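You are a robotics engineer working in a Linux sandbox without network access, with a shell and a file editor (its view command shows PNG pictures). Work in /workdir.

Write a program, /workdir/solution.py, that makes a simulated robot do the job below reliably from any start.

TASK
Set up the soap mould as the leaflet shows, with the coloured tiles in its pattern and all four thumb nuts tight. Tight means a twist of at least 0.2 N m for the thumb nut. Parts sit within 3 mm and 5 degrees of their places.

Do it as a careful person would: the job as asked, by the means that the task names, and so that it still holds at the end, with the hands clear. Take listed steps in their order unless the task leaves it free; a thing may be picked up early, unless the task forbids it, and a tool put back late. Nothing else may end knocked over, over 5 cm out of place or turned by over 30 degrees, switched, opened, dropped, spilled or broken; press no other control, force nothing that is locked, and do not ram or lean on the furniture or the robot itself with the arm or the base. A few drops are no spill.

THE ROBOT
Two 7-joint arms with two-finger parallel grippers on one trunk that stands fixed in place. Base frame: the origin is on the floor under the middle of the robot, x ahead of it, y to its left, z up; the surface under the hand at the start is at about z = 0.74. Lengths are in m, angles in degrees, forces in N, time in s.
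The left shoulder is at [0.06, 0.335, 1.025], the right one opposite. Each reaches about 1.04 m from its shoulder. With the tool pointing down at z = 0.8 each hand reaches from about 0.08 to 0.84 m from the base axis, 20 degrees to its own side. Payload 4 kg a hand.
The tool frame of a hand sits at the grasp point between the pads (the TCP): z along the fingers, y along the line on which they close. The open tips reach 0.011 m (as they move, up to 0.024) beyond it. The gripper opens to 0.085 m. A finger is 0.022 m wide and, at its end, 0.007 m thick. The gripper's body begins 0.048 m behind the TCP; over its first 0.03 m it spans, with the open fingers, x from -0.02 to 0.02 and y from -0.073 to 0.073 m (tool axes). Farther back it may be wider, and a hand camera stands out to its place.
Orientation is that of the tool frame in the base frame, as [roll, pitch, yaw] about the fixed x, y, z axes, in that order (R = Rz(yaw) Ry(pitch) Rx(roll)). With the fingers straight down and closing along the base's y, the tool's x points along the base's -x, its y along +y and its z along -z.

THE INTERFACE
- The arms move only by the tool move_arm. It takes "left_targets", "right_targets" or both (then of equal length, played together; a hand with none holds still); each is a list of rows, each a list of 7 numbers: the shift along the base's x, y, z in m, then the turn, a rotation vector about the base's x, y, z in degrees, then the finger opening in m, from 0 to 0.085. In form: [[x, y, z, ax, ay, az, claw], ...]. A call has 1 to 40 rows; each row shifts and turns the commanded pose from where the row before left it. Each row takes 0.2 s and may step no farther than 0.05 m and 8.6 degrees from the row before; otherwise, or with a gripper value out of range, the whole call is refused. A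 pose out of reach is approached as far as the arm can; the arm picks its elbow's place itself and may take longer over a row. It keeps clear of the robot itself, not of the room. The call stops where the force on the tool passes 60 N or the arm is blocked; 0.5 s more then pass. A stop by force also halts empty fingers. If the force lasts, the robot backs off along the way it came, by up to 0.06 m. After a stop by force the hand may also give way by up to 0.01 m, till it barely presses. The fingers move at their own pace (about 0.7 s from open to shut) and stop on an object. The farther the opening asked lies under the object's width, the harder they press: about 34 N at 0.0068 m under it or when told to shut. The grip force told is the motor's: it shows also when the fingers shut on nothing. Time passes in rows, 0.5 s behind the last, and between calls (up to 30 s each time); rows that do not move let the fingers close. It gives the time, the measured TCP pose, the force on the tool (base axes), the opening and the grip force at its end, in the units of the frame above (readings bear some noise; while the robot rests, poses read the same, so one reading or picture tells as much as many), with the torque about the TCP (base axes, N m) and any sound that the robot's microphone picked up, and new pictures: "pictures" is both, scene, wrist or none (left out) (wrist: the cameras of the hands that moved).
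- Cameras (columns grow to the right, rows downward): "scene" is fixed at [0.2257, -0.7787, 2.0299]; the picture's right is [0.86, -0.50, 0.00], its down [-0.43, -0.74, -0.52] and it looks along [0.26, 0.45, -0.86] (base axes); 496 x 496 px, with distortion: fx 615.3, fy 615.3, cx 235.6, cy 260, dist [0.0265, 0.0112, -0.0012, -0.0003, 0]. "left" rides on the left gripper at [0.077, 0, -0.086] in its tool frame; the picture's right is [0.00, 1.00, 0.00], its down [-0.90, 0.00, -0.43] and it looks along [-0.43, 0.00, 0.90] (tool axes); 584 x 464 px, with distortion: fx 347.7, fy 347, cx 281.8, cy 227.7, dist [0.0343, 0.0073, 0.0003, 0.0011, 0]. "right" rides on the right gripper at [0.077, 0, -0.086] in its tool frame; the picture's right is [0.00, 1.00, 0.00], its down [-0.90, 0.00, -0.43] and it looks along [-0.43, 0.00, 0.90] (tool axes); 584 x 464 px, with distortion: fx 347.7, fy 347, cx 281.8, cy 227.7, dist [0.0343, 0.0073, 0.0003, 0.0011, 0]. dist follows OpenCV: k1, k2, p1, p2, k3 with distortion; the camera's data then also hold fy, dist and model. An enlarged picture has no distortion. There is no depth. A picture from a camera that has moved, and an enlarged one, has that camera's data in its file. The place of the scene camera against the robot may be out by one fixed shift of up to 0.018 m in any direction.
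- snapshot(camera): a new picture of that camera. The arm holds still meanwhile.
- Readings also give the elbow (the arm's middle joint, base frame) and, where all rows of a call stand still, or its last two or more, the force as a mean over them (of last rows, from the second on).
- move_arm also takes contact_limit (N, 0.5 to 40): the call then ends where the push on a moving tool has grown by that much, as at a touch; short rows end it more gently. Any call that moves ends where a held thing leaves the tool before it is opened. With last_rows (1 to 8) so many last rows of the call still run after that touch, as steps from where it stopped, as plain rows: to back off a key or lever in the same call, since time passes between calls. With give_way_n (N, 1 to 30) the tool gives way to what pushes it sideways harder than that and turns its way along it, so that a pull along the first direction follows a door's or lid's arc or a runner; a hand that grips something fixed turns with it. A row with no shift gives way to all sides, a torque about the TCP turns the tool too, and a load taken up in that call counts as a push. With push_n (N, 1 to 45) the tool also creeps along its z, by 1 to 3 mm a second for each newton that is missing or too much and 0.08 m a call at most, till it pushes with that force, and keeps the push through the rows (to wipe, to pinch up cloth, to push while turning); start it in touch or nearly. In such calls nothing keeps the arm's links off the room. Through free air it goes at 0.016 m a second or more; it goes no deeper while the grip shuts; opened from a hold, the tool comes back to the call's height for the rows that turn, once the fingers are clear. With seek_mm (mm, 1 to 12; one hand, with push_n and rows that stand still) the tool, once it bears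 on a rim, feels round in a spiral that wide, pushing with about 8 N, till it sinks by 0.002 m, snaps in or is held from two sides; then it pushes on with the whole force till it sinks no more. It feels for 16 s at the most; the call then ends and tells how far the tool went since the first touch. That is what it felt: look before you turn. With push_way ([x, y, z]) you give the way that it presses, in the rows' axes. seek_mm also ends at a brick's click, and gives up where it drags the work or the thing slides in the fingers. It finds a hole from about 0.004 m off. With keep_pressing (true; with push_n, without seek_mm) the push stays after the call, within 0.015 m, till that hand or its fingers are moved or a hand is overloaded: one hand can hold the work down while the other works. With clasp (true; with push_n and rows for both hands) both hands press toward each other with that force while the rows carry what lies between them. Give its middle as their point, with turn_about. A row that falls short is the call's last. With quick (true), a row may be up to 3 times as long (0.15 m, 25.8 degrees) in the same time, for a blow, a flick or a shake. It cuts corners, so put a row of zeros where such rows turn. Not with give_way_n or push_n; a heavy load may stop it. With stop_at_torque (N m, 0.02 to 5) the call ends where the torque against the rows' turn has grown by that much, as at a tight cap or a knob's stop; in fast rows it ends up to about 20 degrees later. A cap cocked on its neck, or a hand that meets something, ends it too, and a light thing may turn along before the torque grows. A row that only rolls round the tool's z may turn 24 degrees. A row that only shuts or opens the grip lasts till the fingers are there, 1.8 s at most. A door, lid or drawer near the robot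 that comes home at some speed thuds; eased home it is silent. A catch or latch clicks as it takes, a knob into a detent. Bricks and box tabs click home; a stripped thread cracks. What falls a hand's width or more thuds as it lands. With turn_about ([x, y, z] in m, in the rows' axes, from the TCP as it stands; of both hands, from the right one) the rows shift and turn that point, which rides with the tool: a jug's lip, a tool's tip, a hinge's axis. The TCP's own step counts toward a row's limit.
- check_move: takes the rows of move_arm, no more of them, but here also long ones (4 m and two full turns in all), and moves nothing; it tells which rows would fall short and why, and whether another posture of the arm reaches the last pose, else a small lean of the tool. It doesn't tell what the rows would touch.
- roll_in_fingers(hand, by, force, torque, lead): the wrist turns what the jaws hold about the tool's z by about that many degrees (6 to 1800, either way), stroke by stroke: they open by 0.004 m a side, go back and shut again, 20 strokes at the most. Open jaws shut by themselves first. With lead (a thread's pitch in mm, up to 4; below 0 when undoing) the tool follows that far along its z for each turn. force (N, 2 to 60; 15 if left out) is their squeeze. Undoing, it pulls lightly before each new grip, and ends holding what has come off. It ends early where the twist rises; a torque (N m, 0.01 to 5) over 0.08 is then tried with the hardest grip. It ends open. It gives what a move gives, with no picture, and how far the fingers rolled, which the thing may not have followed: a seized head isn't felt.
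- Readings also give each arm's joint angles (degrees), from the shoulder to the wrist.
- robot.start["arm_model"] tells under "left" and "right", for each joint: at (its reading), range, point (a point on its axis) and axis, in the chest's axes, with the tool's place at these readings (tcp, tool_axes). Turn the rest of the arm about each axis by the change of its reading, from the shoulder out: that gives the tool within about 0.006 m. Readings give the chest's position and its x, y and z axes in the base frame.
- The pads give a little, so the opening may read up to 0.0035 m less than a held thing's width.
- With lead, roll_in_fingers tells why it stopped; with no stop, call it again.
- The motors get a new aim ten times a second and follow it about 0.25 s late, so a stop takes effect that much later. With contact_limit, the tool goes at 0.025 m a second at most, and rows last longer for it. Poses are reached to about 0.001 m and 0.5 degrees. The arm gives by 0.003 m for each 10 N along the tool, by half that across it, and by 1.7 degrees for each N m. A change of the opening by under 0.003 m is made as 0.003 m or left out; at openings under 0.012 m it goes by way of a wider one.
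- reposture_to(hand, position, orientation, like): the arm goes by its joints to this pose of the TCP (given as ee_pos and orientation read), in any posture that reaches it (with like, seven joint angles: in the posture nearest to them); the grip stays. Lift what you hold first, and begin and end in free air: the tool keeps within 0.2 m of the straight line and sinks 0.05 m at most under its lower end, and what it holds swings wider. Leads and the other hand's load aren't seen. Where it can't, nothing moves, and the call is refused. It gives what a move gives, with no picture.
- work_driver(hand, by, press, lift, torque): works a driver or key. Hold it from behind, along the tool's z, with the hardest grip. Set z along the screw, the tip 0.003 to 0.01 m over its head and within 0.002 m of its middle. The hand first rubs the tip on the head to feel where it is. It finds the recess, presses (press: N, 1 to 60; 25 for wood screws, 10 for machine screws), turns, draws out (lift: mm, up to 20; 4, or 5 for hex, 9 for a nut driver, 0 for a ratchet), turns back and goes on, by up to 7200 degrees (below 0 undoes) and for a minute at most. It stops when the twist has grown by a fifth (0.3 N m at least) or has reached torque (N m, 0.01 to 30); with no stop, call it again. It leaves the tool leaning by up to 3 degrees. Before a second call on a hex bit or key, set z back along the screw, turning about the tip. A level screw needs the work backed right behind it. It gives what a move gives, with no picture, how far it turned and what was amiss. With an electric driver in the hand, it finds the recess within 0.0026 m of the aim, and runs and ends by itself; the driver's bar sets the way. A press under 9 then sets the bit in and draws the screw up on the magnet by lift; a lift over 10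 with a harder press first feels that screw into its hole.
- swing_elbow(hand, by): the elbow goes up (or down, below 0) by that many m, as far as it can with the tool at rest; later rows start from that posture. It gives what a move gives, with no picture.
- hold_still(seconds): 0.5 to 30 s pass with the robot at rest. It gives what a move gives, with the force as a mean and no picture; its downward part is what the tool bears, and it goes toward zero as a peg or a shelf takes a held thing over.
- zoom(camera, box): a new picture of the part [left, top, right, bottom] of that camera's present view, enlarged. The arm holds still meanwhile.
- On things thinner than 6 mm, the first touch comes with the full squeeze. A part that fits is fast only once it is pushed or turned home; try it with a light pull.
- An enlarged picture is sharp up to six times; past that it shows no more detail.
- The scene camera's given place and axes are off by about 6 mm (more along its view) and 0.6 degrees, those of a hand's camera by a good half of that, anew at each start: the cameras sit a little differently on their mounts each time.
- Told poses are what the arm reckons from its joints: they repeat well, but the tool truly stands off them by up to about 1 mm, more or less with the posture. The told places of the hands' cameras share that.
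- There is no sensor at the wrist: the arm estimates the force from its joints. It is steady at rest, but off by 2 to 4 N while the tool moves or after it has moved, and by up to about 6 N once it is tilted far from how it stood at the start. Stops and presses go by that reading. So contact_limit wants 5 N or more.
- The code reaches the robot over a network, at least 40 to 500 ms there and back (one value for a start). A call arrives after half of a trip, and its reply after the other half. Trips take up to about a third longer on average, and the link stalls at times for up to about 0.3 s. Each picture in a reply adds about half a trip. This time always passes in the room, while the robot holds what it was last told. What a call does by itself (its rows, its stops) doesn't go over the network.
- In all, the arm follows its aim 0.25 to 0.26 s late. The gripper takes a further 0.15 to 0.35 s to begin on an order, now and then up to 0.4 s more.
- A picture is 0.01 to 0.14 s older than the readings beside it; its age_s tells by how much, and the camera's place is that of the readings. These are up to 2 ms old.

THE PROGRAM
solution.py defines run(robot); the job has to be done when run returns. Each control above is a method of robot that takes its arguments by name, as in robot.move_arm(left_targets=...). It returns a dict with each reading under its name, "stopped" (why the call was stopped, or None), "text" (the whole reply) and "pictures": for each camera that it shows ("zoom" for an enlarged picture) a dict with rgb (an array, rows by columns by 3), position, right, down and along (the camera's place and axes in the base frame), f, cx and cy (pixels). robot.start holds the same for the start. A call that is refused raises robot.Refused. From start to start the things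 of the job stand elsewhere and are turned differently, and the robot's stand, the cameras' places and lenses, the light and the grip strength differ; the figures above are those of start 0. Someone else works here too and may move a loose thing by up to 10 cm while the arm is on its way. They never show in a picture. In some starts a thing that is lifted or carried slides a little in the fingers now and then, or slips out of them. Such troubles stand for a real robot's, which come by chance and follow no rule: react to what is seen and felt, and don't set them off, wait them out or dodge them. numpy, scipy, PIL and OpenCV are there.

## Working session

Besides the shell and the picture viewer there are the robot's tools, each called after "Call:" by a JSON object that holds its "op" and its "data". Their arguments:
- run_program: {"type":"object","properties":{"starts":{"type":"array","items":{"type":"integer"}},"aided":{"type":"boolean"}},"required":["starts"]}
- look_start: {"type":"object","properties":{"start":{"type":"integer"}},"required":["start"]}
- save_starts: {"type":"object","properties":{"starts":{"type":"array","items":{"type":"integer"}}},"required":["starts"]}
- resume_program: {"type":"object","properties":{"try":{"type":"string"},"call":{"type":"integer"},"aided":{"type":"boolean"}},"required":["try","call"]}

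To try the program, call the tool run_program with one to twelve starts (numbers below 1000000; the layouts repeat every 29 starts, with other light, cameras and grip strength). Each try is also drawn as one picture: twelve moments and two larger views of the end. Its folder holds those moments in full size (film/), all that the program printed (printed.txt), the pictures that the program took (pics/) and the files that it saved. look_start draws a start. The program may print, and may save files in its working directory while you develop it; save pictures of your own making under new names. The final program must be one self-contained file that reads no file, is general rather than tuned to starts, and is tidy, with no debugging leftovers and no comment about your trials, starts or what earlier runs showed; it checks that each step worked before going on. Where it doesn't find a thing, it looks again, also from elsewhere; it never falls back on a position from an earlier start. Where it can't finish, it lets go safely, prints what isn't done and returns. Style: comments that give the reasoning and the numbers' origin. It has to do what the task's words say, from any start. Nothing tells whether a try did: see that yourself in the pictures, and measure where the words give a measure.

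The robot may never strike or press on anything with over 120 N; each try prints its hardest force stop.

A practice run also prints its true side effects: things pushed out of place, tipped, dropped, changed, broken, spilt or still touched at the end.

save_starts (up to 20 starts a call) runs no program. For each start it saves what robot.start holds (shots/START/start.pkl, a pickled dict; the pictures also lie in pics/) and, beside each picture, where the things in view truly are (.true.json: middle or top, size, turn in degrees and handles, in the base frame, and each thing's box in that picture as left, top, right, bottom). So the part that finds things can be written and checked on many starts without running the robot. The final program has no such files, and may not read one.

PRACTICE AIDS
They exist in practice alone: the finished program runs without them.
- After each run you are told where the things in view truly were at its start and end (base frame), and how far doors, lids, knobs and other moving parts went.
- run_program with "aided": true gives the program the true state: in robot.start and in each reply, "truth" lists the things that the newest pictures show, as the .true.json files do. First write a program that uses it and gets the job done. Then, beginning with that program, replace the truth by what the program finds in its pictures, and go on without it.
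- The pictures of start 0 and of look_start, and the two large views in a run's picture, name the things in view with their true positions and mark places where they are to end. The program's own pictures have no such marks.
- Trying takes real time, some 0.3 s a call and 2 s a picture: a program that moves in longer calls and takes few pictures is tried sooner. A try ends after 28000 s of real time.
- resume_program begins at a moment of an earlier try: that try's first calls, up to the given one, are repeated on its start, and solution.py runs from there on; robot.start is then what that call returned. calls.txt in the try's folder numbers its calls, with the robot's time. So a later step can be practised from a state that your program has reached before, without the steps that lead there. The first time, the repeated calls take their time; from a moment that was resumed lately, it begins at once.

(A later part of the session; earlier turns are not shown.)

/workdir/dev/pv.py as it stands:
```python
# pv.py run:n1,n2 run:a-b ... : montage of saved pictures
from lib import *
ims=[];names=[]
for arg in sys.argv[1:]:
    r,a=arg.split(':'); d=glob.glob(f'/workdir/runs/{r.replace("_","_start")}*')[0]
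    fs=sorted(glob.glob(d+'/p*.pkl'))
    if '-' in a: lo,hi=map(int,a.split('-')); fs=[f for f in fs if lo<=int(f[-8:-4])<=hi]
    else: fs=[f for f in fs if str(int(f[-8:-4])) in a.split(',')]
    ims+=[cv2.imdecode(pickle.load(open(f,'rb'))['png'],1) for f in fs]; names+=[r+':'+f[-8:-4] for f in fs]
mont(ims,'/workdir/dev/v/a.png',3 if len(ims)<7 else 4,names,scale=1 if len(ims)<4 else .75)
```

```bash
cd /workdir; cat dev/lg; for s in 54 55 73; do echo == $s; awk '/^[0-9]/{n=$1; t=$2} /===== pick thumb/{on=1} on&&/=====|TROUBLE|seated|rolled |sought|land|in hand|sight|# base/{ if ($0 ~ /^   #/) print n,t,$0}' runs/021_start$s/calls.log | cut -c1-190 | head -${N:-70}; done
```

```text
#!/bin/sh
# lg run_start from to
awk -v a=$2 -v b=$3 '/^[0-9]/{n=$1} n>=a&&n<=b' /workdir/runs/$(echo $1 | sed s/_/_start/)/calls.log | grep -v '# settle' | sed -e "s/ {'left_mean.*//; s/ {'taken.*//; s/ {'stopped.*//; s/_targets//; s/move_arm //; s/ T\[[^]]*\]//; s/; the commanded.*//; s/'//g; s/ q7=[-0-9.]*//" | cut -c1-${4:-170}
== 54
351 t=657.2    # ===== pick thumb nut right 0 True 0.026
353 t=659.4    # sight [-0.16, 1.26, 0.0, 0.0, 0.0, 0.0] [0.85]
359 t=668.6    # in hand [-0.55, 0.79, -0.8, 0.0, 0.0, 0.0] 0.9683
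359 t=668.6    # base [-0.64, -0.64, -1.81, 0.0, 0.0, -0.39] 0.8951 639
364 t=676.8    # land False -1.72 [-2.6, 0.4, 1.4]
365 t=694.0    # sought 3.98 [-3.05, -0.35, -3.98, -0.51, 0.38, 3.44]
367 t=696.9    # ===== tighten right
369 t=698.2    # base [-0.61, 1.38, -0.61, 0.0, 0.0, -0.54] 0.9222 514
373 t=765.9    # rolled 890.0 None [0.26, 0.07, 3.02, 0.22, -0.92, 169.91]
374 t=825.5    # rolled 720.0 None [-0.22, -0.09, 4.42, 1.33, -0.26, 170.31]
375 t=900.3    # rolled 609.0 None [0.18, 0.02, 4.52, 0.45, -0.06, 74.71]
376 t=940.7    # rolled 185.0 the twist at the wrist rose to the torque asked for [0.09, -0.03, 4.32, 0.79, -0.31, 90.91]
377 t=996.3    # rolled 329.0 the twist at the wrist rose to the torque asked for [0.1, -0.25, 4.52, 0.64, -0.23, 63.41]
378 t=1056.5    # rolled 313.0 the twist at the wrist rose to the torque asked for [0.05, -0.17, 4.22, 0.22, -0.03, 36.0]
382 t=1061.3    # base [0.49, -0.12, 0.23, 0.0, 0.0, -0.01] 0.9142 1911
382 t=1061.3    # seated thumb nut [-0.05, -0.15, 0.05, 0.0, 0.0, 0.0] 0.9597 149
382 t=1061.3    # ===== pick thumb nut right 0 True 0.026
384 t=1066.1    # sight [-0.71, -0.39, 0.0, 0.0, 0.0, 0.0] [0.79]
390 t=1075.0    # in hand [-0.88, 1.48, -1.45, 0.0, 0.0, 0.0] 0.9683
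390 t=1075.0    # base [0.3, 0.38, 0.11, 0.0, 0.0, 0.45] 0.7923 597
395 t=1083.2    # land False -1.51 [-2.7, 0.1, 4.0]
396 t=1091.9    # sought 4.1 [-1.91, -0.33, -4.09, 0.3, -0.7, 0.24]
398 t=1094.4    # ===== tighten right
400 t=1095.8    # base [-0.02, 0.11, 0.13, 0.0, 0.0, 0.01] 0.8159 554
404 t=1164.6    # rolled 910.0 None [-0.26, -0.44, 3.3, -1.14, -0.55, -169.66]
405 t=1224.7    # rolled 720.0 None [-0.47, -0.68, 4.4, -1.05, -1.44, -169.15]
406 t=1284.6    # rolled 720.0 None [-0.66, -0.55, 5.1, -0.83, -0.67, -169.36]
407 t=1305.5    # rolled 2.0 the twist at the wrist rose to the torque asked for [-0.99, -0.98, 4.3, -0.51, 0.63, 19.05]
411 t=1310.2    # base [-0.42, -0.56, 0.18, 0.0, 0.0, -0.39] 0.9066 2120
411 t=1310.2    # seated thumb nut [0.44, 0.06, -0.05, 0.0, 0.0, 0.0] 0.9262 149
411 t=1310.2    # ===== pick thumb nut right 24 True 0.026
413 t=1314.2    # sight [-0.33, -0.52, 0.0, 0.0, 0.0, 0.0] [0.87]
424 t=1332.2    # ===== pick thumb nut left 0 True 0.026
427 t=1341.8    # sight [0.64, -0.02, 0.0, 0.0, 0.0, 0.0] [0.95]
433 t=1352.3    # in hand [-0.4, 0.26, -0.34, 0.0, 0.0, 0.0] 0.9692
433 t=1352.3    # base [0.51, -0.42, -0.05, 0.0, 0.0, -0.12] 0.9303 732
435 t=1357.4    # land False -1.1588 [-0.5, 0.5, 3.2]
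436 t=1364.6    # sought 4.34 [0.29, 0.27, -4.34, -0.4, -0.0, 0.14]
438 t=1367.3    # ===== tighten left
440 t=1369.2    # base [-0.24, -0.03, 0.16, 0.0, 0.0, -0.01] 0.9401 584
444 t=1438.3    # rolled 910.0 None [0.69, 0.44, 3.29, -0.75, 0.08, -169.78]
445 t=1498.7    # rolled 720.0 None [0.48, 0.14, 4.69, -0.65, -1.1, -170.07]
446 t=1560.0    # rolled 720.0 None [-0.91, 0.96, 4.69, -0.37, -0.93, -170.37]
447 t=1636.0    # rolled 244.0 the twist at the wrist rose to the torque asked for [0.67, -0.46, 4.39, -0.89, -0.97, -84.87]
448 t=1694.3    # rolled 491.0 the twist at the wrist rose to the torque asked for [0.18, -0.25, 4.89, -0.47, 0.59, 76.14]
449 t=1721.0    # rolled 110.0 the twist at the wrist rose to the torque asked for [-0.62, 0.06, 4.39, -0.55, 0.33, 16.54]
453 t=1726.2    # base [0.17, -0.59, 0.3, 0.0, 0.0, 0.01] 0.9439 1961
453 t=1726.2    # seated thumb nut [0.2, -0.28, 0.05, 0.0, 0.0, 0.0] 0.9728 147
453 t=1726.2    # ===== pick thumb nut right 0 True 0.026
456 t=1733.5    # sight [-0.07, 0.54, 0.0, 0.0, 0.0, 0.0] [0.82]
466 t=1749.9    # ===== pick thumb nut left 0 True 0.026
469 t=1760.3    # sight [-0.18, -0.68, 0.0, 0.0, 0.0, 0.0] [0.95]
475 t=1771.3    # in hand [0.78, 1.23, -0.91, 0.0, 0.0, 0.0] 0.9841
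475 t=1771.3    # base [-0.24, 0.45, 0.03, 0.0, 0.0, -0.09] 0.9109 606
480 t=1779.5    # land False -2.32 [-0.2, 0.7, 3.0]
481 t=1787.8    # sought 3.79 [-1.29, 0.21, -3.78, -0.4, -0.2, 0.25]
483 t=1790.3    # ===== tighten left
485 t=1791.7    # base [-0.18, 0.38, -0.34, 0.0, 0.0, 0.04] 0.9079 543
489 t=1859.9    # rolled 910.0 None [0.9, 0.09, 2.28, -1.03, -0.24, -170.32]
490 t=1919.7    # rolled 720.0 None [-0.1, -0.01, 5.28, -0.52, -0.94, -170.32]
491 t=1985.7    # rolled 608.0 None [0.38, -0.18, 4.98, -0.37, 0.56, 86.7]
492 t=2055.6    # rolled 473.0 the twist at the wrist rose to the torque asked for [1.56, 0.63, 4.48, -0.66, 0.43, 34.1]
493 t=2120.5    # rolled 478.0 the twist at the wrist rose to the torque asked for [0.38, -0.18, 5.18, -0.17, 0.6, 157.5]
494 t=2187.0    # rolled 459.0 None [0.04, 0.02, 4.98, -0.17, 0.41, 73.7]
498 t=2191.1    # base [0.12, -0.57, 0.34, 0.0, 0.0, -0.0] 0.9608 1711
498 t=2191.1    # seated thumb nut [-0.19, -0.07, -0.6, 0.0, 0.0, 0.0] 0.9662 148
== 55
362 t=753.3    # ===== pick thumb nut right 0 True 0.026
365 t=763.7    # sight [1.03, 0.46, 0.0, 0.0, 0.0, 0.0] [0.95]
371 t=774.5    # in hand [0.26, 0.38, -0.17, 0.0, 0.0, 0.0] 0.9701
371 t=774.5    # base [-0.65, 0.37, -0.24, 0.0, 0.0, 0.06] 0.8934 441
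376 t=784.0    # land False -2.68 [0.3, 0.3, 1.9]
377 t=798.6    # sought 2.02 [2.19, 0.78, -2.02, -0.28, -1.01, 2.07]
379 t=800.2    # in hand [1.62, 2.82, 2.28, 0.0, 0.0, 0.0] 0.9683
379 t=800.2    # base [0.05, 1.89, -0.95, 0.0, 0.0, -0.3] 0.9245 437
381 t=805.9    # land False -1.45 [0.1, -1.8, 6.1]
382 t=823.5    # sought 0.1611 [2.71, 0.1, -0.14, 0.1, -0.4, -0.23]
382 t=823.5    # TROUBLE the thumb nut does not go in
389 t=837.7    # ===== pick thumb nut right 0 True 0.026
391 t=841.9    # sight [-0.94, 0.39, 0.0, 0.0, 0.0, 0.0] [0.99]
397 t=854.4    # in hand [0.38, 0.54, 0.06, 0.0, 0.0, 0.0] 0.9855
397 t=854.4    # base [-1.18, 0.7, 0.29, 0.0, 0.0, -0.99] 0.8973 438
402 t=863.8    # land False -3.4 [0.7, 0.1, 1.5]
403 t=877.0    # sought 1.22 [-0.59, 0.38, -1.2, -0.05, 1.3, 3.98]
405 t=878.6    # in hand [0.62, 1.0, 3.16, 0.0, 0.0, 0.0] 0.9552
405 t=878.6    # base [-0.22, 0.94, 0.08, 0.0, 0.0, 0.2] 0.9273 454
410 t=888.0    # land False -1.21 [-1.5, -1.3, 6.2]
411 t=905.0    # sought 0.8794 [0.03, 2.01, -0.89, 0.09, 0.5, 2.48]
411 t=905.0    # TROUBLE the thumb nut does not go in
418 t=920.0    # ===== pick thumb nut right 0 True 0.026
420 t=925.8    # sight [-0.02, 0.32, 0.0, 0.0, 0.0, 0.0] [0.97]
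426 t=938.2    # in hand [-0.78, -0.45, -0.56, 0.0, 0.0, 0.0] 0.9841
426 t=938.2    # base [-0.67, 2.69, -0.82, 0.0, 0.0, -1.15] 0.8962 443
431 t=947.8    # land True -3.87 [1.2, -0.5, 3.0]
432 t=955.7    # sought 5.13 [0.23, -0.05, -5.13, 0.6, 1.0, -0.17]
434 t=958.5    # ===== tighten left
438 t=969.6    # base [0.74, -1.11, 1.16, 0.0, 0.0, 0.2] 0.8873 497
442 t=1038.3    # rolled 920.0 None [0.72, 0.94, 1.98, 0.66, -0.46, -159.68]
443 t=1098.1    # rolled 720.0 None [2.01, 0.2, 3.48, 1.17, 0.65, -159.27]
444 t=1166.9    # rolled 641.0 the twist at the wrist rose to the torque asked for [1.9, 0.12, 4.38, -0.68, -0.73, 140.44]
445 t=1235.5    # rolled 780.0 None [3.23, -0.42, 4.28, 1.06, 0.61, -161.17]
446 t=1318.9    # rolled 592.0 None [1.86, 1.04, 4.58, 0.66, -0.57, 70.24]
447 t=1387.2    # rolled 850.0 None [0.67, 0.03, 4.48, 0.14, 0.89, -160.47]
451 t=1393.4    # base [-1.65, -0.58, -0.76, 0.0, 0.0, -0.33] 0.8991 1744
451 t=1393.4    # seated thumb nut [-0.1, 0.13, 0.05, 0.0, 0.0, 0.0] 0.9865 148
451 t=1393.4    # ===== pick thumb nut right 0 True 0.026
454 t=1401.5    # sight [-0.96, -0.08, 0.0, 0.0, 0.0, 0.0] [0.99]
460 t=1412.7    # in hand [-0.43, 0.75, -1.15, 0.0, 0.0, 0.0] 1.0
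460 t=1412.7    # base [1.02, 0.74, -0.25, 0.0, 0.0, -0.01] 0.9289 647
463 t=1419.8    # land False -3.91 [0.3, 0.4, 0.6]
464 t=1428.3    # sought 5.38 [-0.17, 0.56, -5.39, 0.5, 1.0, -0.1]
466 t=1431.1    # ===== tighten right
468 t=1432.7    # base [0.27, 0.06, -0.04, 0.0, 0.0, 0.1] 0.9577 544
472 t=1501.2    # rolled 900.0 None [0.46, 0.46, 1.32, -0.47, -1.57, -179.8]
473 t=1573.6    # rolled 900.0 None [0.43, 0.56, 2.62, 0.63, -0.78, -179.61]
474 t=1638.0    # rolled 720.0 None [1.26, 0.01, 3.52, 0.16, -0.94, -179.91]
475 t=1707.7    # rolled 462.0 None [1.31, 0.77, 4.02, -0.08, -0.6, -15.9]
476 t=1767.6    # rolled 740.0 None [1.24, 0.96, 4.02, 0.47, -0.29, -175.61]
477 t=1838.2    # rolled 532.0 the twist at the wrist rose to the torque asked for [-0.12, 0.89, 4.02, -0.22, -0.69, -3.4]
481 t=1844.4    # base [-0.64, 0.1, 0.27, 0.0, 0.0, -0.11] 0.9398 2094
481 t=1844.4    # seated thumb nut [-0.29, 0.15, 0.26, 0.0, 0.0, 0.0] 1.0 148
481 t=1844.4    # ===== pick thumb nut left 0 True 0.026
484 t=1855.8    # sight [1.33, 1.39, 0.0, 0.0, 0.0, 0.0] [0.96]
490 t=1866.1    # in hand [0.17, 0.89, -1.44, 0.0, 0.0, 0.0] 0.9841
490 t=1866.1    # base [0.87, -0.62, -0.81, 0.0, 0.0, 0.22] 0.8973 691
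492 t=1871.9    # land False -2.82 [1.3, 0.8, 1.0]
493 t=1878.7    # sought 5.18 [0.85, -0.27, -5.18, -0.3, -0.2, 0.01]
495 t=1881.6    # ===== tighten left
497 t=1883.8    # base [-0.26, -0.16, 0.0, 0.0, 0.0, 0.08] 0.8976 625
501 t=1953.3    # rolled 940.0 None [1.43, -1.09, 1.99, 0.38, -0.28, -139.71]
502 t=2026.0    # rolled 890.0 None [1.55, -0.79, 3.69, 0.18, 0.89, -149.81]
503 t=2077.6    # rolled 373.0 the twist at the wrist rose to the torque asked for [1.64, -0.22, 3.29, 0.06, -0.42, 43.7]
504 t=2138.1    # rolled 598.0 None [1.02, -1.26, 2.69, -0.02, -0.73, 100.3]
505 t=2210.3    # rolled 830.0 None [1.08, -1.05, 2.29, 0.58, 0.44, -150.01]
506 t=2293.4    # rolled 641.0 the twist at the wrist rose to the torque asked for [1.42, -0.95, 2.39, -0.92, -0.25, 172.91]
511 t=2301.3    # base [-1.38, -0.79, 1.92, 0.0, 0.0, -0.1] 0.9221 1862
511 t=2301.3    # seated thumb nut [0.13, -0.64, 0.27, 0.0, 0.0, 0.0] 0.9459 148
== 73
376 t=797.8    # ===== pick thumb nut left 0 True 0.026
378 t=803.1    # sight [-0.24, 0.54, 0.0, 0.0, 0.0, 0.0] [0.64]
378 t=803.1    # TROUBLE the thumb nut is no longer where it was
388 t=829.6    # ===== pick thumb nut left 0 True 0.026
391 t=842.3    # sight [1.05, 0.63, 0.0, 0.0, 0.0, 0.0] [0.75]
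397 t=852.9    # in hand [0.11, 0.48, -1.33, 0.0, 0.0, 0.0] 0.9365
397 t=852.9    # base [-0.16, -0.89, -0.31, 0.0, 0.0, -0.07] 0.8934 544
402 t=862.4    # land False -3.21 [0.4, -2.0, 3.1]
403 t=868.2    # sought 2.99 [-0.26, 0.53, -2.99, -0.0, -0.5, -0.07]
405 t=871.1    # ===== tighten left
407 t=872.7    # base [0.04, 0.35, -0.34, 0.0, 0.0, 0.03] 0.8743 517
411 t=941.7    # rolled 890.0 None [1.37, 0.46, 2.75, 0.42, -0.33, 170.97]
412 t=1001.7    # rolled 720.0 None [0.65, 0.56, 4.65, 0.06, 0.75, 170.87]
413 t=1064.8    # rolled 543.0 the twist at the wrist rose to the torque asked for [0.4, 0.23, 5.05, -0.31, 0.07, 10.66]
414 t=1076.8    # rolled 1.0 the twist at the wrist rose to the torque asked for [0.27, 0.18, 5.05, -0.1, -0.02, 17.96]
418 t=1082.1    # base [-0.8, -0.46, 0.25, 0.0, 0.0, 0.06] 0.8337 2062
418 t=1082.1    # seated thumb nut [-0.19, 0.21, -0.33, 0.0, 0.0, 0.0] 0.8523 149
418 t=1082.1    # ===== pick thumb nut right 0 True 0.026
421 t=1090.5    # sight [-0.77, -0.14, 0.0, 0.0, 0.0, 0.0] [0.92]
426 t=1100.0    # TROUBLE the thumb nut slipped out of the right hand
434 t=1118.0    # ===== pick thumb nut right 0 True 0.026
436 t=1124.1    # sight [0.06, -0.45, 0.0, 0.0, 0.0, 0.0] [0.93]
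441 t=1132.9    # TROUBLE the thumb nut slipped out of the right hand
448 t=1148.9    # ===== pick thumb nut right 0 True 0.026
450 t=1155.8    # sight [-0.36, 0.97, 0.0, 0.0, 0.0, 0.0] [0.88]
457 t=1167.5    # in hand [0.3, 0.54, -0.21, 0.0, 0.0, 0.0] 0.9385
457 t=1167.5    # base [-0.66, 1.32, -0.62, 0.0, 0.0, -0.13] 0.8575 716
459 t=1173.3    # land False -3.17 [0.5, 1.1, -0.6]
460 t=1181.2    # sought 5.52 [-1.03, 0.02, -5.53, -0.1, 1.2, 0.18]
462 t=1184.0    # ===== tighten right
464 t=1185.6    # base [0.12, 0.63, 0.05, 0.0, 0.0, 0.09] 0.904 604
468 t=1254.9    # rolled 900.0 None [0.09, -0.24, 2.62, -1.1, 0.31, -179.84]
469 t=1314.5    # rolled 730.0 None [-0.13, -0.28, 4.32, -0.55, -0.5, -169.64]
470 t=1377.6    # rolled 541.0 the twist at the wrist rose to the torque asked for [-0.69, -0.2, 4.42, -0.03, 1.22, 21.27]
471 t=1389.7    # rolled 1.0 the twist at the wrist rose to the torque asked for [-0.87, -0.46, 4.52, -0.32, 1.07, 22.87]
475 t=1395.6    # base [0.19, -0.18, -0.19, 0.0, 0.0, -0.16] 0.9227 2056
475 t=1395.6    # seated thumb nut [0.2, -0.1, 0.29, 0.0, 0.0, 0.0] 0.9799 149
475 t=1395.6    # ===== pick thumb nut right 12 True 0.026
477 t=1400.5    # sight [-0.1, -0.35, 0.0, 0.0, 0.0, 0.0] [0.96]
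487 t=1418.8    # ===== pick thumb nut left 0 True 0.026
490 t=1428.7    # sight [-0.03, 0.88, 0.0, 0.0, 0.0, 0.0] [0.81]
496 t=1439.8    # in hand [-0.54, 1.24, -1.96, 0.0, 0.0, 0.0] 0.9692
496 t=1439.8    # base [1.18, -0.98, 0.56, 0.0, 0.0, 0.27] 0.7897 975
498 t=1445.7    # land False -2.45 [0.5, -1.4, 2.5]
499 t=1455.0    # sought 2.95 [-0.8, 0.21, -2.95, -0.29, 1.4, -0.71]
501 t=1458.1    # ===== tighten left
503 t=1460.4    # base [0.04, -0.25, -0.17, 0.0, 0.0, -0.11] 0.8983 639
507 t=1530.4    # rolled 930.0 None [0.78, 0.61, 1.83, -0.85, -0.51, -150.13]
508 t=1590.4    # rolled 720.0 None [1.55, 0.61, 5.23, 0.21, -0.78, -149.74]
509 t=1654.5    # rolled 470.0 the twist at the wrist rose to the torque asked for [1.17, 0.99, 5.13, -0.46, 0.52, 102.28]
510 t=1666.6    # rolled 2.0 the twist at the wrist rose to the torque asked for [1.28, 0.51, 5.13, -0.46, 0.35, 104.88]
515 t=1672.7    # base [-0.61, -0.47, 0.66, 0.0, 0.0, -0.06] 0.8946 1841
515 t=1672.7    # seated thumb nut [-0.99, 0.57, -0.93, 0.0, 0.0, 0.0] 0.8784 148
523 t=1691.2    # ===== pick thumb nut right 24 False 0.026
525 t=1696.1    # sight [0.02, 0.23, 0.0, 0.0, 0.0, 0.0] [0.97]
542 t=1741.5    # in hand [-0.8, 1.45, -2.33, 0.0, 0.0, 0.0] 0.9394
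542 t=1741.5    # base [0.41, 1.52, 0.3, 0.0, 0.0, -0.13] 0.7475 693
547 t=1751.0    # land False -3.34 [0.6, -0.6, 1.9]
548 t=1766.0    # sought 1.33 [-1.63, 0.11, -1.36, -0.3, 1.2, -0.12]
550 t=1767.7    # in hand [0.59, -0.96, 0.23, 0.0, 0.0, 0.0] 0.8281
550 t=1767.7    # base [0.59, 2.31, -1.03, 0.0, 0.0, -0.99] 0.4519 675
550 t=1767.7    # TROUBLE the base is no longer where it was
562 t=1790.4    # TROUBLE the base is nowhere to be seen
568 t=1801.1    # TROUBLE the base is nowhere to be seen
574 t=1811.7    # TROUBLE the base is nowhere to be seen
580 t=1822.3    # TROUBLE the base is nowhere to be seen
586 t=1833.1    # TROUBLE the base is nowhere to be seen
592 t=1843.7    # TROUBLE the base is nowhere to be seen
```

View /workdir/runs/021_start54/film.png

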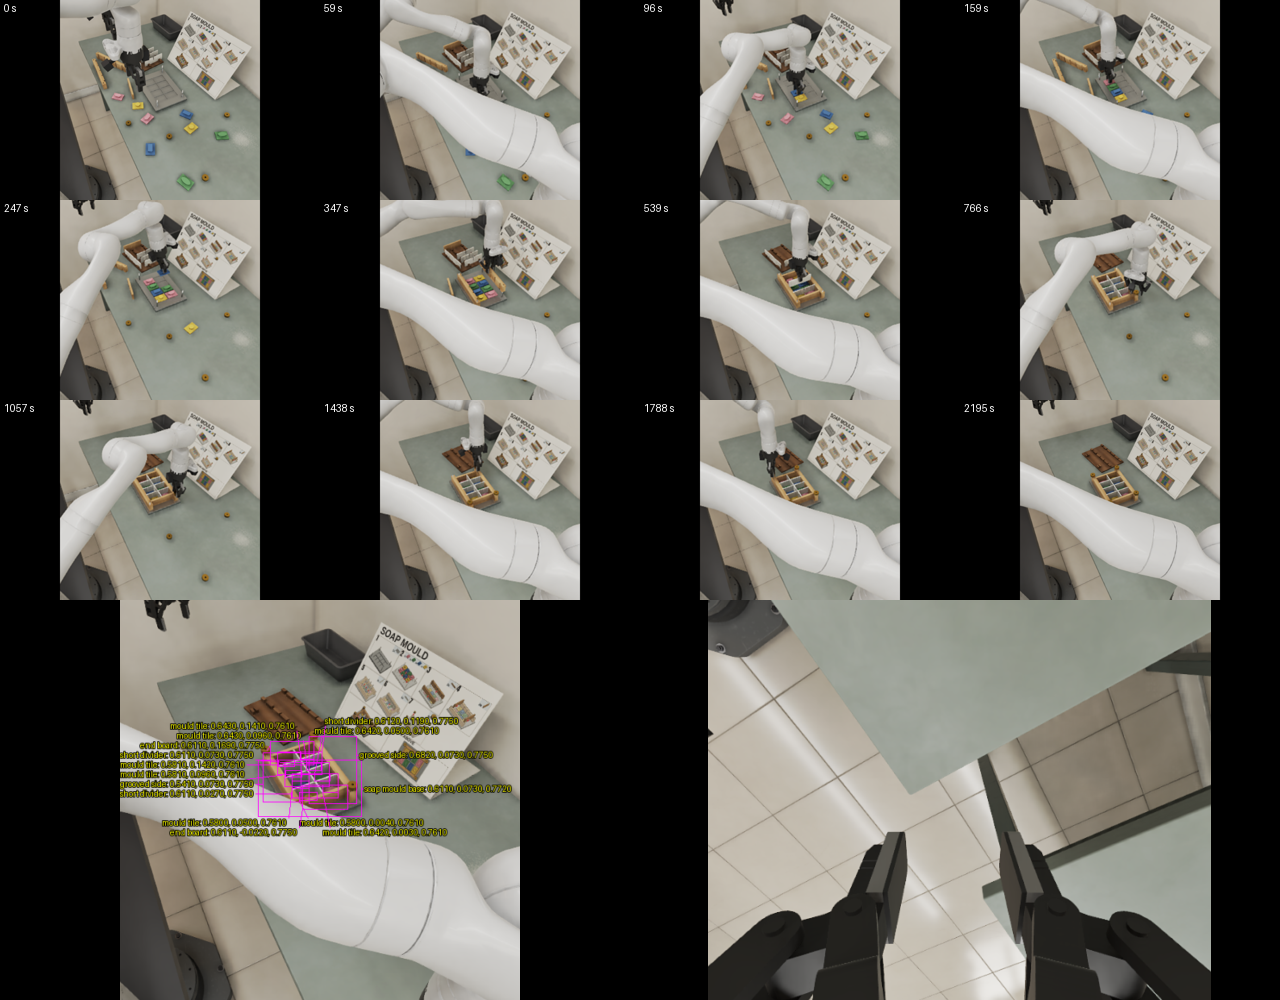

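```bash
cd /workdir; for s in 53 54 55 73; do echo == $s; grep roll_in_f runs/021_start$s/calls.log | sed -e "s/roll_in_fingers {'hand': '//; s/', 'by.*-> \[[^]]*\] \[[^]]*\]//; s/the twist at the wrist rose to the torque asked for/TQ/; s/{'stopped.*'fingers rolled'/ rolled/; s/'//g" | cut -c1-260 | head -14; done; grep -h "# grip" runs/021_start55/calls.log | head -2; for s in 53 54 55 73; do grep -o " g[0-9.]* " runs/021_start$s/calls.log | sort | uniq -c | sort -rn | head -3 | tr '\n' ' '; echo; done; ls runs/021_start54; sed -n 400,410p runs/021_start54/calls.txt | cut -c1-400
```

```text
== 53
488 t=1018.7 left F[0.0, -2.3, 0.0] T[0.31, -0.01, -0.15] w0.038 g0.0 q7=164.7  {left_mean force: [0.0, -2.36, -0.07], right_mean force: [-0.89, 0.89, -0.76], fingers rolled: 900.0, strokes: 6}
489 t=1078.0 left F[-0.9, 0.0, 0.4] T[0.04, -0.11, -0.08] w0.038 g0.1 q7=165.1  {left_mean force: [-0.88, -0.03, 0.34], right_mean force: [-0.91, 0.96, -1.58], fingers rolled: 720.0, strokes: 5}
490 t=1141.8 left F[0.4, -0.1, -0.1] T[-0.03, 0.09, -0.01] w0.038 g0.0 q7=25.7 TQ {left_mean force: [0.38, -0.05, -0.15], right_mean force: [-0.81, 1.39, -0.5], fingers rolled: 553.0, strokes: 6}
491 t=1157.2 left F[1.8, -0.3, 0.3] T[0.08, 0.36, 0.03] w0.038 g0.1 q7=82.8 TQ {left_mean force: [1.84, -0.25, 0.31], right_mean force: [-0.82, 1.58, -0.18], fingers rolled: 60.0, strokes: 3}
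492 t=1183.0 left F[-0.8, 1.0, 0.0] T[-0.2, -0.07, 0.02] w0.038 g0.0 q7=7.3 TQ {left_mean force: [-0.8, 1.08, -0.08], right_mean force: [-0.75, 1.5, 0.01], fingers rolled: 90.0, strokes: 4}
493 t=1194.8 left F[-1.5, -0.4, -0.4] T[-0.02, -0.12, 0.13] w0.038 g0.1 q7=7.2 TQ {left_mean force: [-1.48, -0.42, -0.42], right_mean force: [-0.78, 1.49, 0.0], fingers rolled: 0.0, strokes: 2}
534 t=1331.6 left F[1.0, 1.0, -0.6] T[-0.08, 0.33, 0.07] w0.0384 g0.1 q7=163.4  {left_mean force: [1.06, 1.03, -0.58], right_mean force: [-1.75, 2.02, -3.46], fingers rolled: 900.0, strokes: 6}
535 t=1391.5 left F[-1.0, -0.6, 0.6] T[0.16, -0.05, 0.04] w0.038 g0.1 q7=164.0  {left_mean force: [-1.05, -0.86, 0.83], right_mean force: [-0.46, 1.11, -3.49], fingers rolled: 720.0, strokes: 5}
536 t=1454.8 left F[-1.4, 0.3, -2.5] T[-0.04, -0.17, -0.12] w0.038 g0.0 q7=6.3 TQ {left_mean force: [-1.42, 0.29, -2.48], right_mean force: [-1.52, 1.49, -2.64], fingers rolled: 543.0, strokes: 6}
537 t=1467.0 left F[-0.1, -0.1, 0.8] T[0.01, 0.13, -0.01] w0.038 g0.0 q7=10.3 TQ {left_mean force: [-0.13, -0.05, 0.78], right_mean force: [-1.48, 1.66, -2.58], fingers rolled: 1.0, strokes: 2}
575 t=1613.2 left F[-1.8, 0.7, 1.9] T[-0.05, -0.16, 0.0] w0.038 g0.1 q7=166.4  {left_mean force: [-1.85, 0.63, 1.89], right_mean force: [-2.07, 0.98, -1.65], fingers rolled: 940.0, strokes: 6}
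576 t=1679.8 left F[-1.7, -1.6, 0.6] T[0.25, -0.22, -0.05] w0.0372 g0.1 q7=84.3  {left_mean force: [-1.77, -1.6, 0.68], right_mean force: [-0.78, 0.95, -1.41], fingers rolled: 620.0, strokes: 6}
577 t=1735.8 left F[-1.9, 0.2, -0.8] T[-0.01, -0.26, 0.01] w0.038 g0.0 q7=75.4 TQ {left_mean force: [-2.01, 0.3, -0.75], right_mean force: [-1.16, 1.74, -1.62], fingers rolled: 576.0, strokes: 6}
578 t=1747.6 left F[-0.7, -1.1, 0.8] T[0.23, 0.04, -0.04] w0.038 g0.1 q7=81.2 TQ {left_mean force: [-0.66, -1.19, 0.78], right_mean force: [-1.21, 1.8, -1.66], fingers rolled: 1.0, strokes: 2}
== 54
373 t=765.9 right F[-0.8, -0.5, 0.5] T[0.04, -0.19, 0.06] w0.0381 g0.0 q7=-157.2  {left_mean force: [0.99, -0.64, -0.41], right_mean force: [-0.76, -0.39, 0.55], fingers rolled: 890.0, strokes: 6}
374 t=825.5 right F[-3.1, 0.0, -0.5] T[-0.11, -0.53, 0.0] w0.0381 g0.2 q7=-156.8  {left_mean force: [0.88, -0.54, -0.71], right_mean force: [-3.03, 0.0, -0.5], fingers rolled: 720.0, strokes: 5}
375 t=900.3 right F[-0.4, 1.7, 1.5] T[-0.37, -0.17, 0.03] w0.0381 g0.0 q7=-67.2  {left_mean force: [0.7, -0.48, -0.78], right_mean force: [-0.3, 1.59, 1.51], fingers rolled: 609.0, strokes: 7}
376 t=940.7 right F[-1.0, 1.5, 1.5] T[-0.22, -0.21, 0.14] w0.0381 g0.0 q7=-82.2 TQ {left_mean force: [0.68, -1.09, -0.97], right_mean force: [-1.05, 1.54, 1.39], fingers rolled: 185.0, strokes: 5}
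377 t=996.3 right F[-1.2, 0.8, 1.1] T[-0.26, -0.3, 0.2] w0.0381 g0.2 q7=-56.3 TQ {left_mean force: [0.67, -0.96, -1.0], right_mean force: [-1.2, 0.79, 1.07], fingers rolled: 329.0, strokes: 6}
378 t=1056.5 right F[-1.5, 0.9, 0.6] T[-0.13, -0.39, 0.08] w0.0381 g0.0 q7=-30.8 TQ {left_mean force: [0.54, -1.31, -1.12], right_mean force: [-1.57, 0.8, 0.62], fingers rolled: 313.0, strokes: 8}
404 t=1164.6 right F[-1.5, 0.3, 0.3] T[-0.11, -0.21, 0.11] w0.0381 g0.0 q7=-166.4  {left_mean force: [0.28, -0.9, -1.46], right_mean force: [-1.45, 0.32, 0.33], fingers rolled: 910.0, strokes: 6}
405 t=1224.7 right F[-1.0, 0.5, 1.2] T[-0.12, -0.25, -0.06] w0.0381 g0.1 q7=-167.0  {left_mean force: [0.17, -0.51, -1.45], right_mean force: [-0.81, 0.33, 1.27], fingers rolled: 720.0, strokes: 5}
406 t=1284.6 right F[-0.7, 1.5, 1.0] T[-0.16, -0.2, 0.12] w0.0381 g0.1 q7=-166.3  {left_mean force: [0.54, -0.93, -1.37], right_mean force: [-1.07, 1.28, 1.48], fingers rolled: 720.0, strokes: 5}
407 t=1305.5 right F[-0.6, 2.5, 0.2] T[-0.41, -0.18, 0.12] w0.0381 g0.1 q7=-22.6 TQ {left_mean force: [0.26, -0.91, -1.39], right_mean force: [-0.52, 2.53, 0.25], fingers rolled: 2.0, strokes: 2}
444 t=1438.3 left F[1.5, -1.2, -0.9] T[0.34, 0.04, 0.03] w0.0381 g0.0 q7=159.8  {left_mean force: [1.53, -1.23, -0.89], right_mean force: [-0.63, 1.58, 1.22], fingers rolled: 910.0, strokes: 6}
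445 t=1498.7 left F[0.8, -1.5, -0.7] T[0.28, 0.08, -0.08] w0.0381 g0.0 q7=160.1  {left_mean force: [0.89, -1.47, -0.61], right_mean force: [-1.38, 1.99, 1.39], fingers rolled: 720.0, strokes: 5}
446 t=1560.0 left F[-0.1, -0.8, -1.1] T[0.33, -0.05, -0.04] w0.0375 g0.0 q7=159.8  {left_mean force: [0.04, -0.34, -1.26], right_mean force: [-1.51, 2.29, 1.04], fingers rolled: 720.0, strokes: 5}
447 t=1636.0 left F[-0.1, -0.7, -0.9] T[0.14, -0.08, -0.11] w0.0393 g0.0 q7=-86.1 TQ {left_mean force: [-0.14, -0.91, -0.78], right_mean force: [-2.01, 2.63, 0.96], fingers rolled: 244.0, strokes: 8}
== 55
442 t=1038.3 left F[-0.7, 0.8, 3.1] T[-0.14, -0.02, 0.0] w0.0381 g0.0 q7=159.1  {left_mean force: [-0.63, 0.88, 2.98], right_mean force: [-0.98, -1.15, 0.14], fingers rolled: 920.0, strokes: 6}
443 t=1098.1 left F[-0.2, 1.0, 1.5] T[-0.35, 0.03, 0.02] w0.0381 g0.0 q7=158.9  {left_mean force: [-0.27, 1.08, 1.48], right_mean force: [0.28, 0.3, 1.14], fingers rolled: 720.0, strokes: 5}
444 t=1166.9 left F[-0.2, 1.9, 1.3] T[-0.52, 0.04, -0.01] w0.0375 g0.0 q7=106.0 TQ {left_mean force: [-0.21, 1.99, 1.42], right_mean force: [1.69, 0.0, 0.67], fingers rolled: 641.0, strokes: 6}
445 t=1235.5 left F[-0.3, 0.5, 1.4] T[-0.2, -0.03, 0.01] w0.0384 g0.0 q7=157.2  {left_mean force: [0.0, -0.04, 1.7], right_mean force: [0.55, -0.58, 0.7], fingers rolled: 780.0, strokes: 5}
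446 t=1318.9 left F[0.7, 2.2, 1.2] T[-0.49, 0.17, -0.24] w0.0384 g0.0 q7=44.9  {left_mean force: [0.57, 2.13, 1.17], right_mean force: [-0.42, -0.76, 1.29], fingers rolled: 592.0, strokes: 8}
447 t=1387.2 left F[-1.3, 1.9, 0.5] T[-0.37, -0.07, 0.06] w0.0384 g0.1 q7=156.9  {left_mean force: [-1.31, 2.06, 0.53], right_mean force: [0.27, -1.04, -0.2], fingers rolled: 850.0, strokes: 6}
472 t=1501.2 right F[-0.3, -0.8, 2.2] T[0.17, -0.1, 0.01] w0.0381 g0.0 q7=-166.4  {left_mean force: [1.06, 0.53, 3.13], right_mean force: [-0.14, -0.88, 2.16], fingers rolled: 900.0, strokes: 6}
473 t=1573.6 right F[0.1, -0.4, 0.7] T[0.05, -0.11, -0.07] w0.0381 g0.1 q7=-166.0  {left_mean force: [0.52, 1.14, 1.79], right_mean force: [0.12, -0.49, 0.69], fingers rolled: 900.0, strokes: 6}
474 t=1638.0 right F[-0.8, 0.4, 1.7] T[0.01, -0.15, 0.01] w0.0375 g0.1 q7=-165.8  {left_mean force: [0.68, 0.97, 2.3], right_mean force: [-0.71, 0.13, 1.52], fingers rolled: 720.0, strokes: 5}
475 t=1707.7 right F[-0.6, -0.9, 2.3] T[0.07, -0.15, 0.1] w0.0391 g0.1 q7=0.7  {left_mean force: [0.91, 0.6, 1.87], right_mean force: [-0.44, -1.03, 2.31], fingers rolled: 462.0, strokes: 6}
476 t=1767.6 right F[-0.3, -0.4, 0.4] T[0.01, -0.2, 0.0] w0.0375 g0.2 q7=-169.9  {left_mean force: [0.87, 0.56, 1.78], right_mean force: [-0.01, -0.63, 0.41], fingers rolled: 740.0, strokes: 6}
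477 t=1838.2 right F[-1.0, -0.2, 1.5] T[0.1, -0.27, 0.01] w0.0384 g0.1 q7=-9.9 TQ {left_mean force: [0.51, 0.31, 1.35], right_mean force: [-1.26, -0.41, 1.53], fingers rolled: 532.0, strokes: 7}
501 t=1953.3 left F[0.9, 0.8, 1.7] T[-0.02, 0.17, 0.19] w0.0381 g0.0 q7=170.5  {left_mean force: [0.87, 0.62, 1.72], right_mean force: [0.65, -0.12, 1.53], fingers rolled: 940.0, strokes: 6}
502 t=2026.0 left F[0.2, 2.0, 1.3] T[-0.32, -0.03, -0.01] w0.0381 g0.1 q7=160.6  {left_mean force: [0.21, 2.0, 1.25], right_mean force: [0.08, 0.42, 1.69], fingers rolled: 890.0, strokes: 6}
== 73
411 t=941.7 left F[0.3, 0.9, 3.3] T[-0.4, 0.03, 0.0] w0.0381 g0.0 q7=162.8  {left_mean force: [0.33, 0.79, 3.32], right_mean force: [1.95, 0.57, -1.91], fingers rolled: 890.0, strokes: 6}
412 t=1001.7 left F[-0.2, -1.1, 2.8] T[0.13, -0.07, 0.04] w0.0381 g0.0 q7=163.2  {left_mean force: [-0.29, -1.09, 2.77], right_mean force: [2.09, 0.74, -1.03], fingers rolled: 720.0, strokes: 5}
413 t=1064.8 left F[-0.7, -0.6, 2.2] T[0.02, -0.09, 0.04] w0.0381 g0.1 q7=13.2 TQ {left_mean force: [-0.64, -0.55, 2.28], right_mean force: [1.83, 1.42, -1.07], fingers rolled: 543.0, strokes: 6}
414 t=1076.8 left F[0.0, -1.4, 2.0] T[-0.07, -0.08, 0.08] w0.0381 g0.0 q7=19.9 TQ {left_mean force: [0.04, -1.43, 2.05], right_mean force: [1.8, 1.39, -1.16], fingers rolled: 1.0, strokes: 2}
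468 t=1254.9 right F[0.3, 0.9, -0.3] T[-0.26, -0.03, -0.01] w0.0381 g0.0 q7=-156.0  {left_mean force: [-0.58, -0.89, 2.04], right_mean force: [0.31, 0.81, -0.41], fingers rolled: 900.0, strokes: 6}
469 t=1314.5 right F[-0.5, 0.1, -1.8] T[-0.08, -0.11, -0.05] w0.0381 g0.0 q7=-164.8  {left_mean force: [-0.3, -1.05, 1.69], right_mean force: [-0.56, 0.16, -1.85], fingers rolled: 730.0, strokes: 5}
470 t=1377.6 right F[1.0, 0.3, -1.3] T[-0.15, 0.05, 0.07] w0.0381 g0.0 q7=-12.7 TQ {left_mean force: [-0.12, -1.74, 2.9], right_mean force: [0.99, 0.43, -1.37], fingers rolled: 541.0, strokes: 6}
471 t=1389.7 right F[1.1, 0.2, -2.3] T[0.04, 0.1, 0.06] w0.0381 g0.0 q7=-14.4 TQ {left_mean force: [-0.14, -1.75, 2.86], right_mean force: [1.13, 0.02, -2.29], fingers rolled: 1.0, strokes: 2}
507 t=1530.4 left F[-0.2, -0.8, 2.4] T[0.04, 0.02, -0.08] w0.0381 g0.0 q7=170.8  {left_mean force: [0.12, -0.8, 1.3], right_mean force: [0.0, -0.84, -1.38], fingers rolled: 930.0, strokes: 6}
508 t=1590.4 left F[0.5, -1.6, 3.0] T[0.22, -0.03, -0.03] w0.0381 g0.0 q7=171.3  {left_mean force: [0.38, -1.65, 2.95], right_mean force: [-0.86, -0.07, -0.89], fingers rolled: 720.0, strokes: 5}
509 t=1654.5 left F[0.5, -0.5, 1.9] T[0.01, 0.14, 0.11] w0.0381 g0.1 q7=81.5 TQ {left_mean force: [0.43, -0.53, 1.9], right_mean force: [0.89, -0.14, -1.26], fingers rolled: 470.0, strokes: 7}
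510 t=1666.6 left F[-1.3, -1.4, 1.7] T[0.05, -0.04, -0.14] w0.0381 g0.1 q7=83.5 TQ {left_mean force: [-1.32, -1.35, 1.7], right_mean force: [0.88, -0.03, -1.12], fingers rolled: 2.0, strokes: 2}
   # grip 0.0239 [-0.24, 0.3, -0.48, 0.1, 0.1, 0.2]
   # grip 0.0201 [0.18, 0.59, 0.0, -0.2, -0.0, 0.22]
    211  g0.1      188  g0.0       35  g43.9  
    151  g0.0      117  g0.1       24  g29.7  
    150  g0.1      130  g0.0       34  g23.0  
    172  g0.0      169  g0.1       28  g39.8  
calls.log
calls.txt
film
film.png
p0003.pkl
p0005.pkl
p0007.pkl
p0010.pkl
p0012.pkl
p0014.pkl
p0016.pkl
p0019.pkl
p0025.pkl
p0032.pkl
p0035.pkl
p0041.pkl
p0049.pkl
p0052.pkl
p0058.pkl
p0067.pkl
p0070.pkl
p0076.pkl
p0084.pkl
p0086.pkl
p0092.pkl
p0101.pkl
p0103.pkl
p0105.pkl
p0108.pkl
p0111.pkl
p0117.pkl
p0124.pkl
p0126.pkl
p0132.pkl
p0138.pkl
p0140.pkl
p0146.pkl
p0152.pkl
p0155.pkl
p0161.pkl
p0172.pkl
p0174.pkl
p0176.pkl
p0182.pkl
p0194.pkl
p0196.pkl
p0199.pkl
p0201.pkl
p0204.pkl
p0207.pkl
p0213.pkl
p0223.pkl
p0225.pkl
p0228.pkl
p0231.pkl
p0234.pkl
p0236.pkl
p0242.pkl
p0251.pkl
p0253.pkl
p0255.pkl
p0261.pkl
p0269.pkl
p0271.pkl
p0273.pkl
p0279.pkl
p0290.pkl
p0292.pkl
p0294.pkl
p0301.pkl
p0312.pkl
p0314.pkl
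p0317.pkl
p0323.pkl
p0334.pkl
p0336.pkl
p0338.pkl
p0342.pkl
p0351.pkl
p0353.pkl
p0359.pkl
p0369.pkl
p0380.pkl
p0382.pkl
p0384.pkl
p0390.pkl
p0400.pkl
p0409.pkl
p0411.pkl
p0413.pkl
p0424.pkl
p0427.pkl
p0433.pkl
p0440.pkl
p0451.pkl
p0453.pkl
p0456.pkl
p0466.pkl
p0469.pkl
p0475.pkl
p0485.pkl
p0496.pkl
p0498.pkl
pics
printed.txt
solution.py
start.pkl
state0016.pkl
state0032.pkl
state0049.pkl
state0067.pkl
state0084.pkl
state0108.pkl
state0124.pkl
state0138.pkl
state0152.pkl
state0174.pkl
state0196.pkl
state0225.pkl
state0253.pkl
state0271.pkl
state0292.pkl
state0314.pkl
state0336.pkl
state0382.pkl
state0411.pkl
state0453.pkl
400 1095.9 s snapshot
401 1096.9 s move_arm
402 1099.0 s move_arm
403 1100.4 s move_arm
404 1164.6 s roll_in_fingers
405 1224.7 s roll_in_fingers
406 1284.6 s roll_in_fingers
407 1305.5 s roll_in_fingers
408 1306.7 s move_arm
409 1306.9 s snapshot
410 1310.2 s move_arm
```

```bash
cd /workdir; grep -n "===== slide\|# slid\|# base" runs/021_start73/calls.log | awk '{printf "%s\n",$0}' | cut -c1-120 | tail -32 | head -12; dev/lg 021_73 541 550 200; cd dev; python pv.py 021_73:542,550,560,561
```

```text
254:   # base [0.12, 0.21, 0.05, 0.0, 0.0, 0.04] 0.959 804
269:   # base [-0.04, -0.44, -0.01, 0.0, 0.0, -0.01] 0.9243 766
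285:   # base [0.21, -0.35, 0.45, 0.0, 0.0, 0.02] 0.9318 851
300:   # base [-0.41, -0.11, 0.34, 0.0, 0.0, 0.04] 0.8981 972
316:   # base [-0.22, -0.18, 0.04, 0.0, 0.0, -0.09] 0.901 1121
333:   # base [1.06, -0.78, -0.18, 0.0, 0.0, -0.04] 0.8652 1046
355:   # base [0.02, 0.71, 1.01, 0.0, 0.0, 0.07] 0.8386 2292
369:   # base [0.27, -0.42, -1.3, 0.0, 0.0, 0.2] 0.9031 1208
388:   # base [-0.39, 0.32, 0.79, 0.0, 0.0, 0.05] 0.8381 2700
463:   # base [-0.34, 0.55, -0.43, 0.0, 0.0, -0.01] 0.9067 1222
485:   # base [-0.3, -0.24, 0.79, 0.0, 0.0, -0.08] 0.8905 2383
528:   # base [0.12, -0.45, -0.11, 0.0, 0.0, -0.21] 0.8773 1345
541 t=1741.5 {left: 25} -> [0.4383, 0.0472, 0.8638] [179.7, 0.0, 6.4] F[0.1, -0.2, 2.5] w0.0255 g39.9 
542 t=1741.5 snapshot {camera: left} -> [0.4383, 0.0472, 0.8638] [179.7, 0.0, 6.4] F[0.1, -0.2, 2.5] w0.0255 g39.9 
   # in hand [-0.8, 1.45, -2.33, 0.0, 0.0, 0.0] 0.9394
   # base [0.41, 1.52, 0.3, 0.0, 0.0, -0.13] 0.7475 693
543 t=1743.4 {left: 2} -> [0.4387, 0.0461, 0.8551] [-179.8, 0.0, 6.4] F[0.6, -0.7, 1.5] w0.0255 g40.0  
544 t=1744.7 {left: 2} -> [0.4396, 0.0464, 0.8558] [-179.8, 0.0, 6.4] F[-0.4, -1.0, 2.1] w0.0255 g39.5  
545 t=1745.9 {left: 2} -> [0.4387, 0.0461, 0.8556] [179.7, -0.1, 5.9] F[0.2, -1.3, 1.6] w0.0255 g39.6  
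546 t=1747.2 {left: 2} -> [0.4386, 0.0462, 0.8552] [179.7, 0.0, 6.4] F[-0.1, -0.6, 1.1] w0.0255 g39.8  
547 t=1751.0 {left: 15, contact_limit: 7} -> [0.4392, 0.0463, 0.8341] [179.7, 0.0, 6.4] F[0.6, -0.6, 1.9] w0.0255 g40.2  
   # land False -3.34 [0.6, -0.6, 1.9]
548 t=1766.0 {left: 1, push_n: 8, seek_mm: 3.0} -> [0.4375, 0.0459, 0.8285] [179.7, -1.2, 6.4] F[0.7, -0.8, 2.2] w0.0252 g39.7 stopped in row 1 (left hand): it sank and bears again, or is held from tw
   # sought 1.33 [-1.63, 0.11, -1.36, -0.3, 1.2, -0.12]
549 t=1767.7 {left: 4} -> [0.4399, 0.0488, 0.8587] [-179.6, -0.1, 6.4] F[4.9, 0.5, -11.7] w0.0252 g40.0 
550 t=1767.7 snapshot {camera: left} -> [0.4399, 0.0488, 0.8587] [-179.6, -0.1, 6.4] F[4.9, 0.5, -11.7] w0.0252 g40.0 
   # in hand [0.59, -0.96, 0.23, 0.0, 0.0, 0.0] 0.8281
   # base [0.59, 2.31, -1.03, 0.0, 0.0, -0.99] 0.4519 675
   # TROUBLE the base is no longer where it was
   # set down thumb nut [0.38, 0.14, 0.74] 0.0
```

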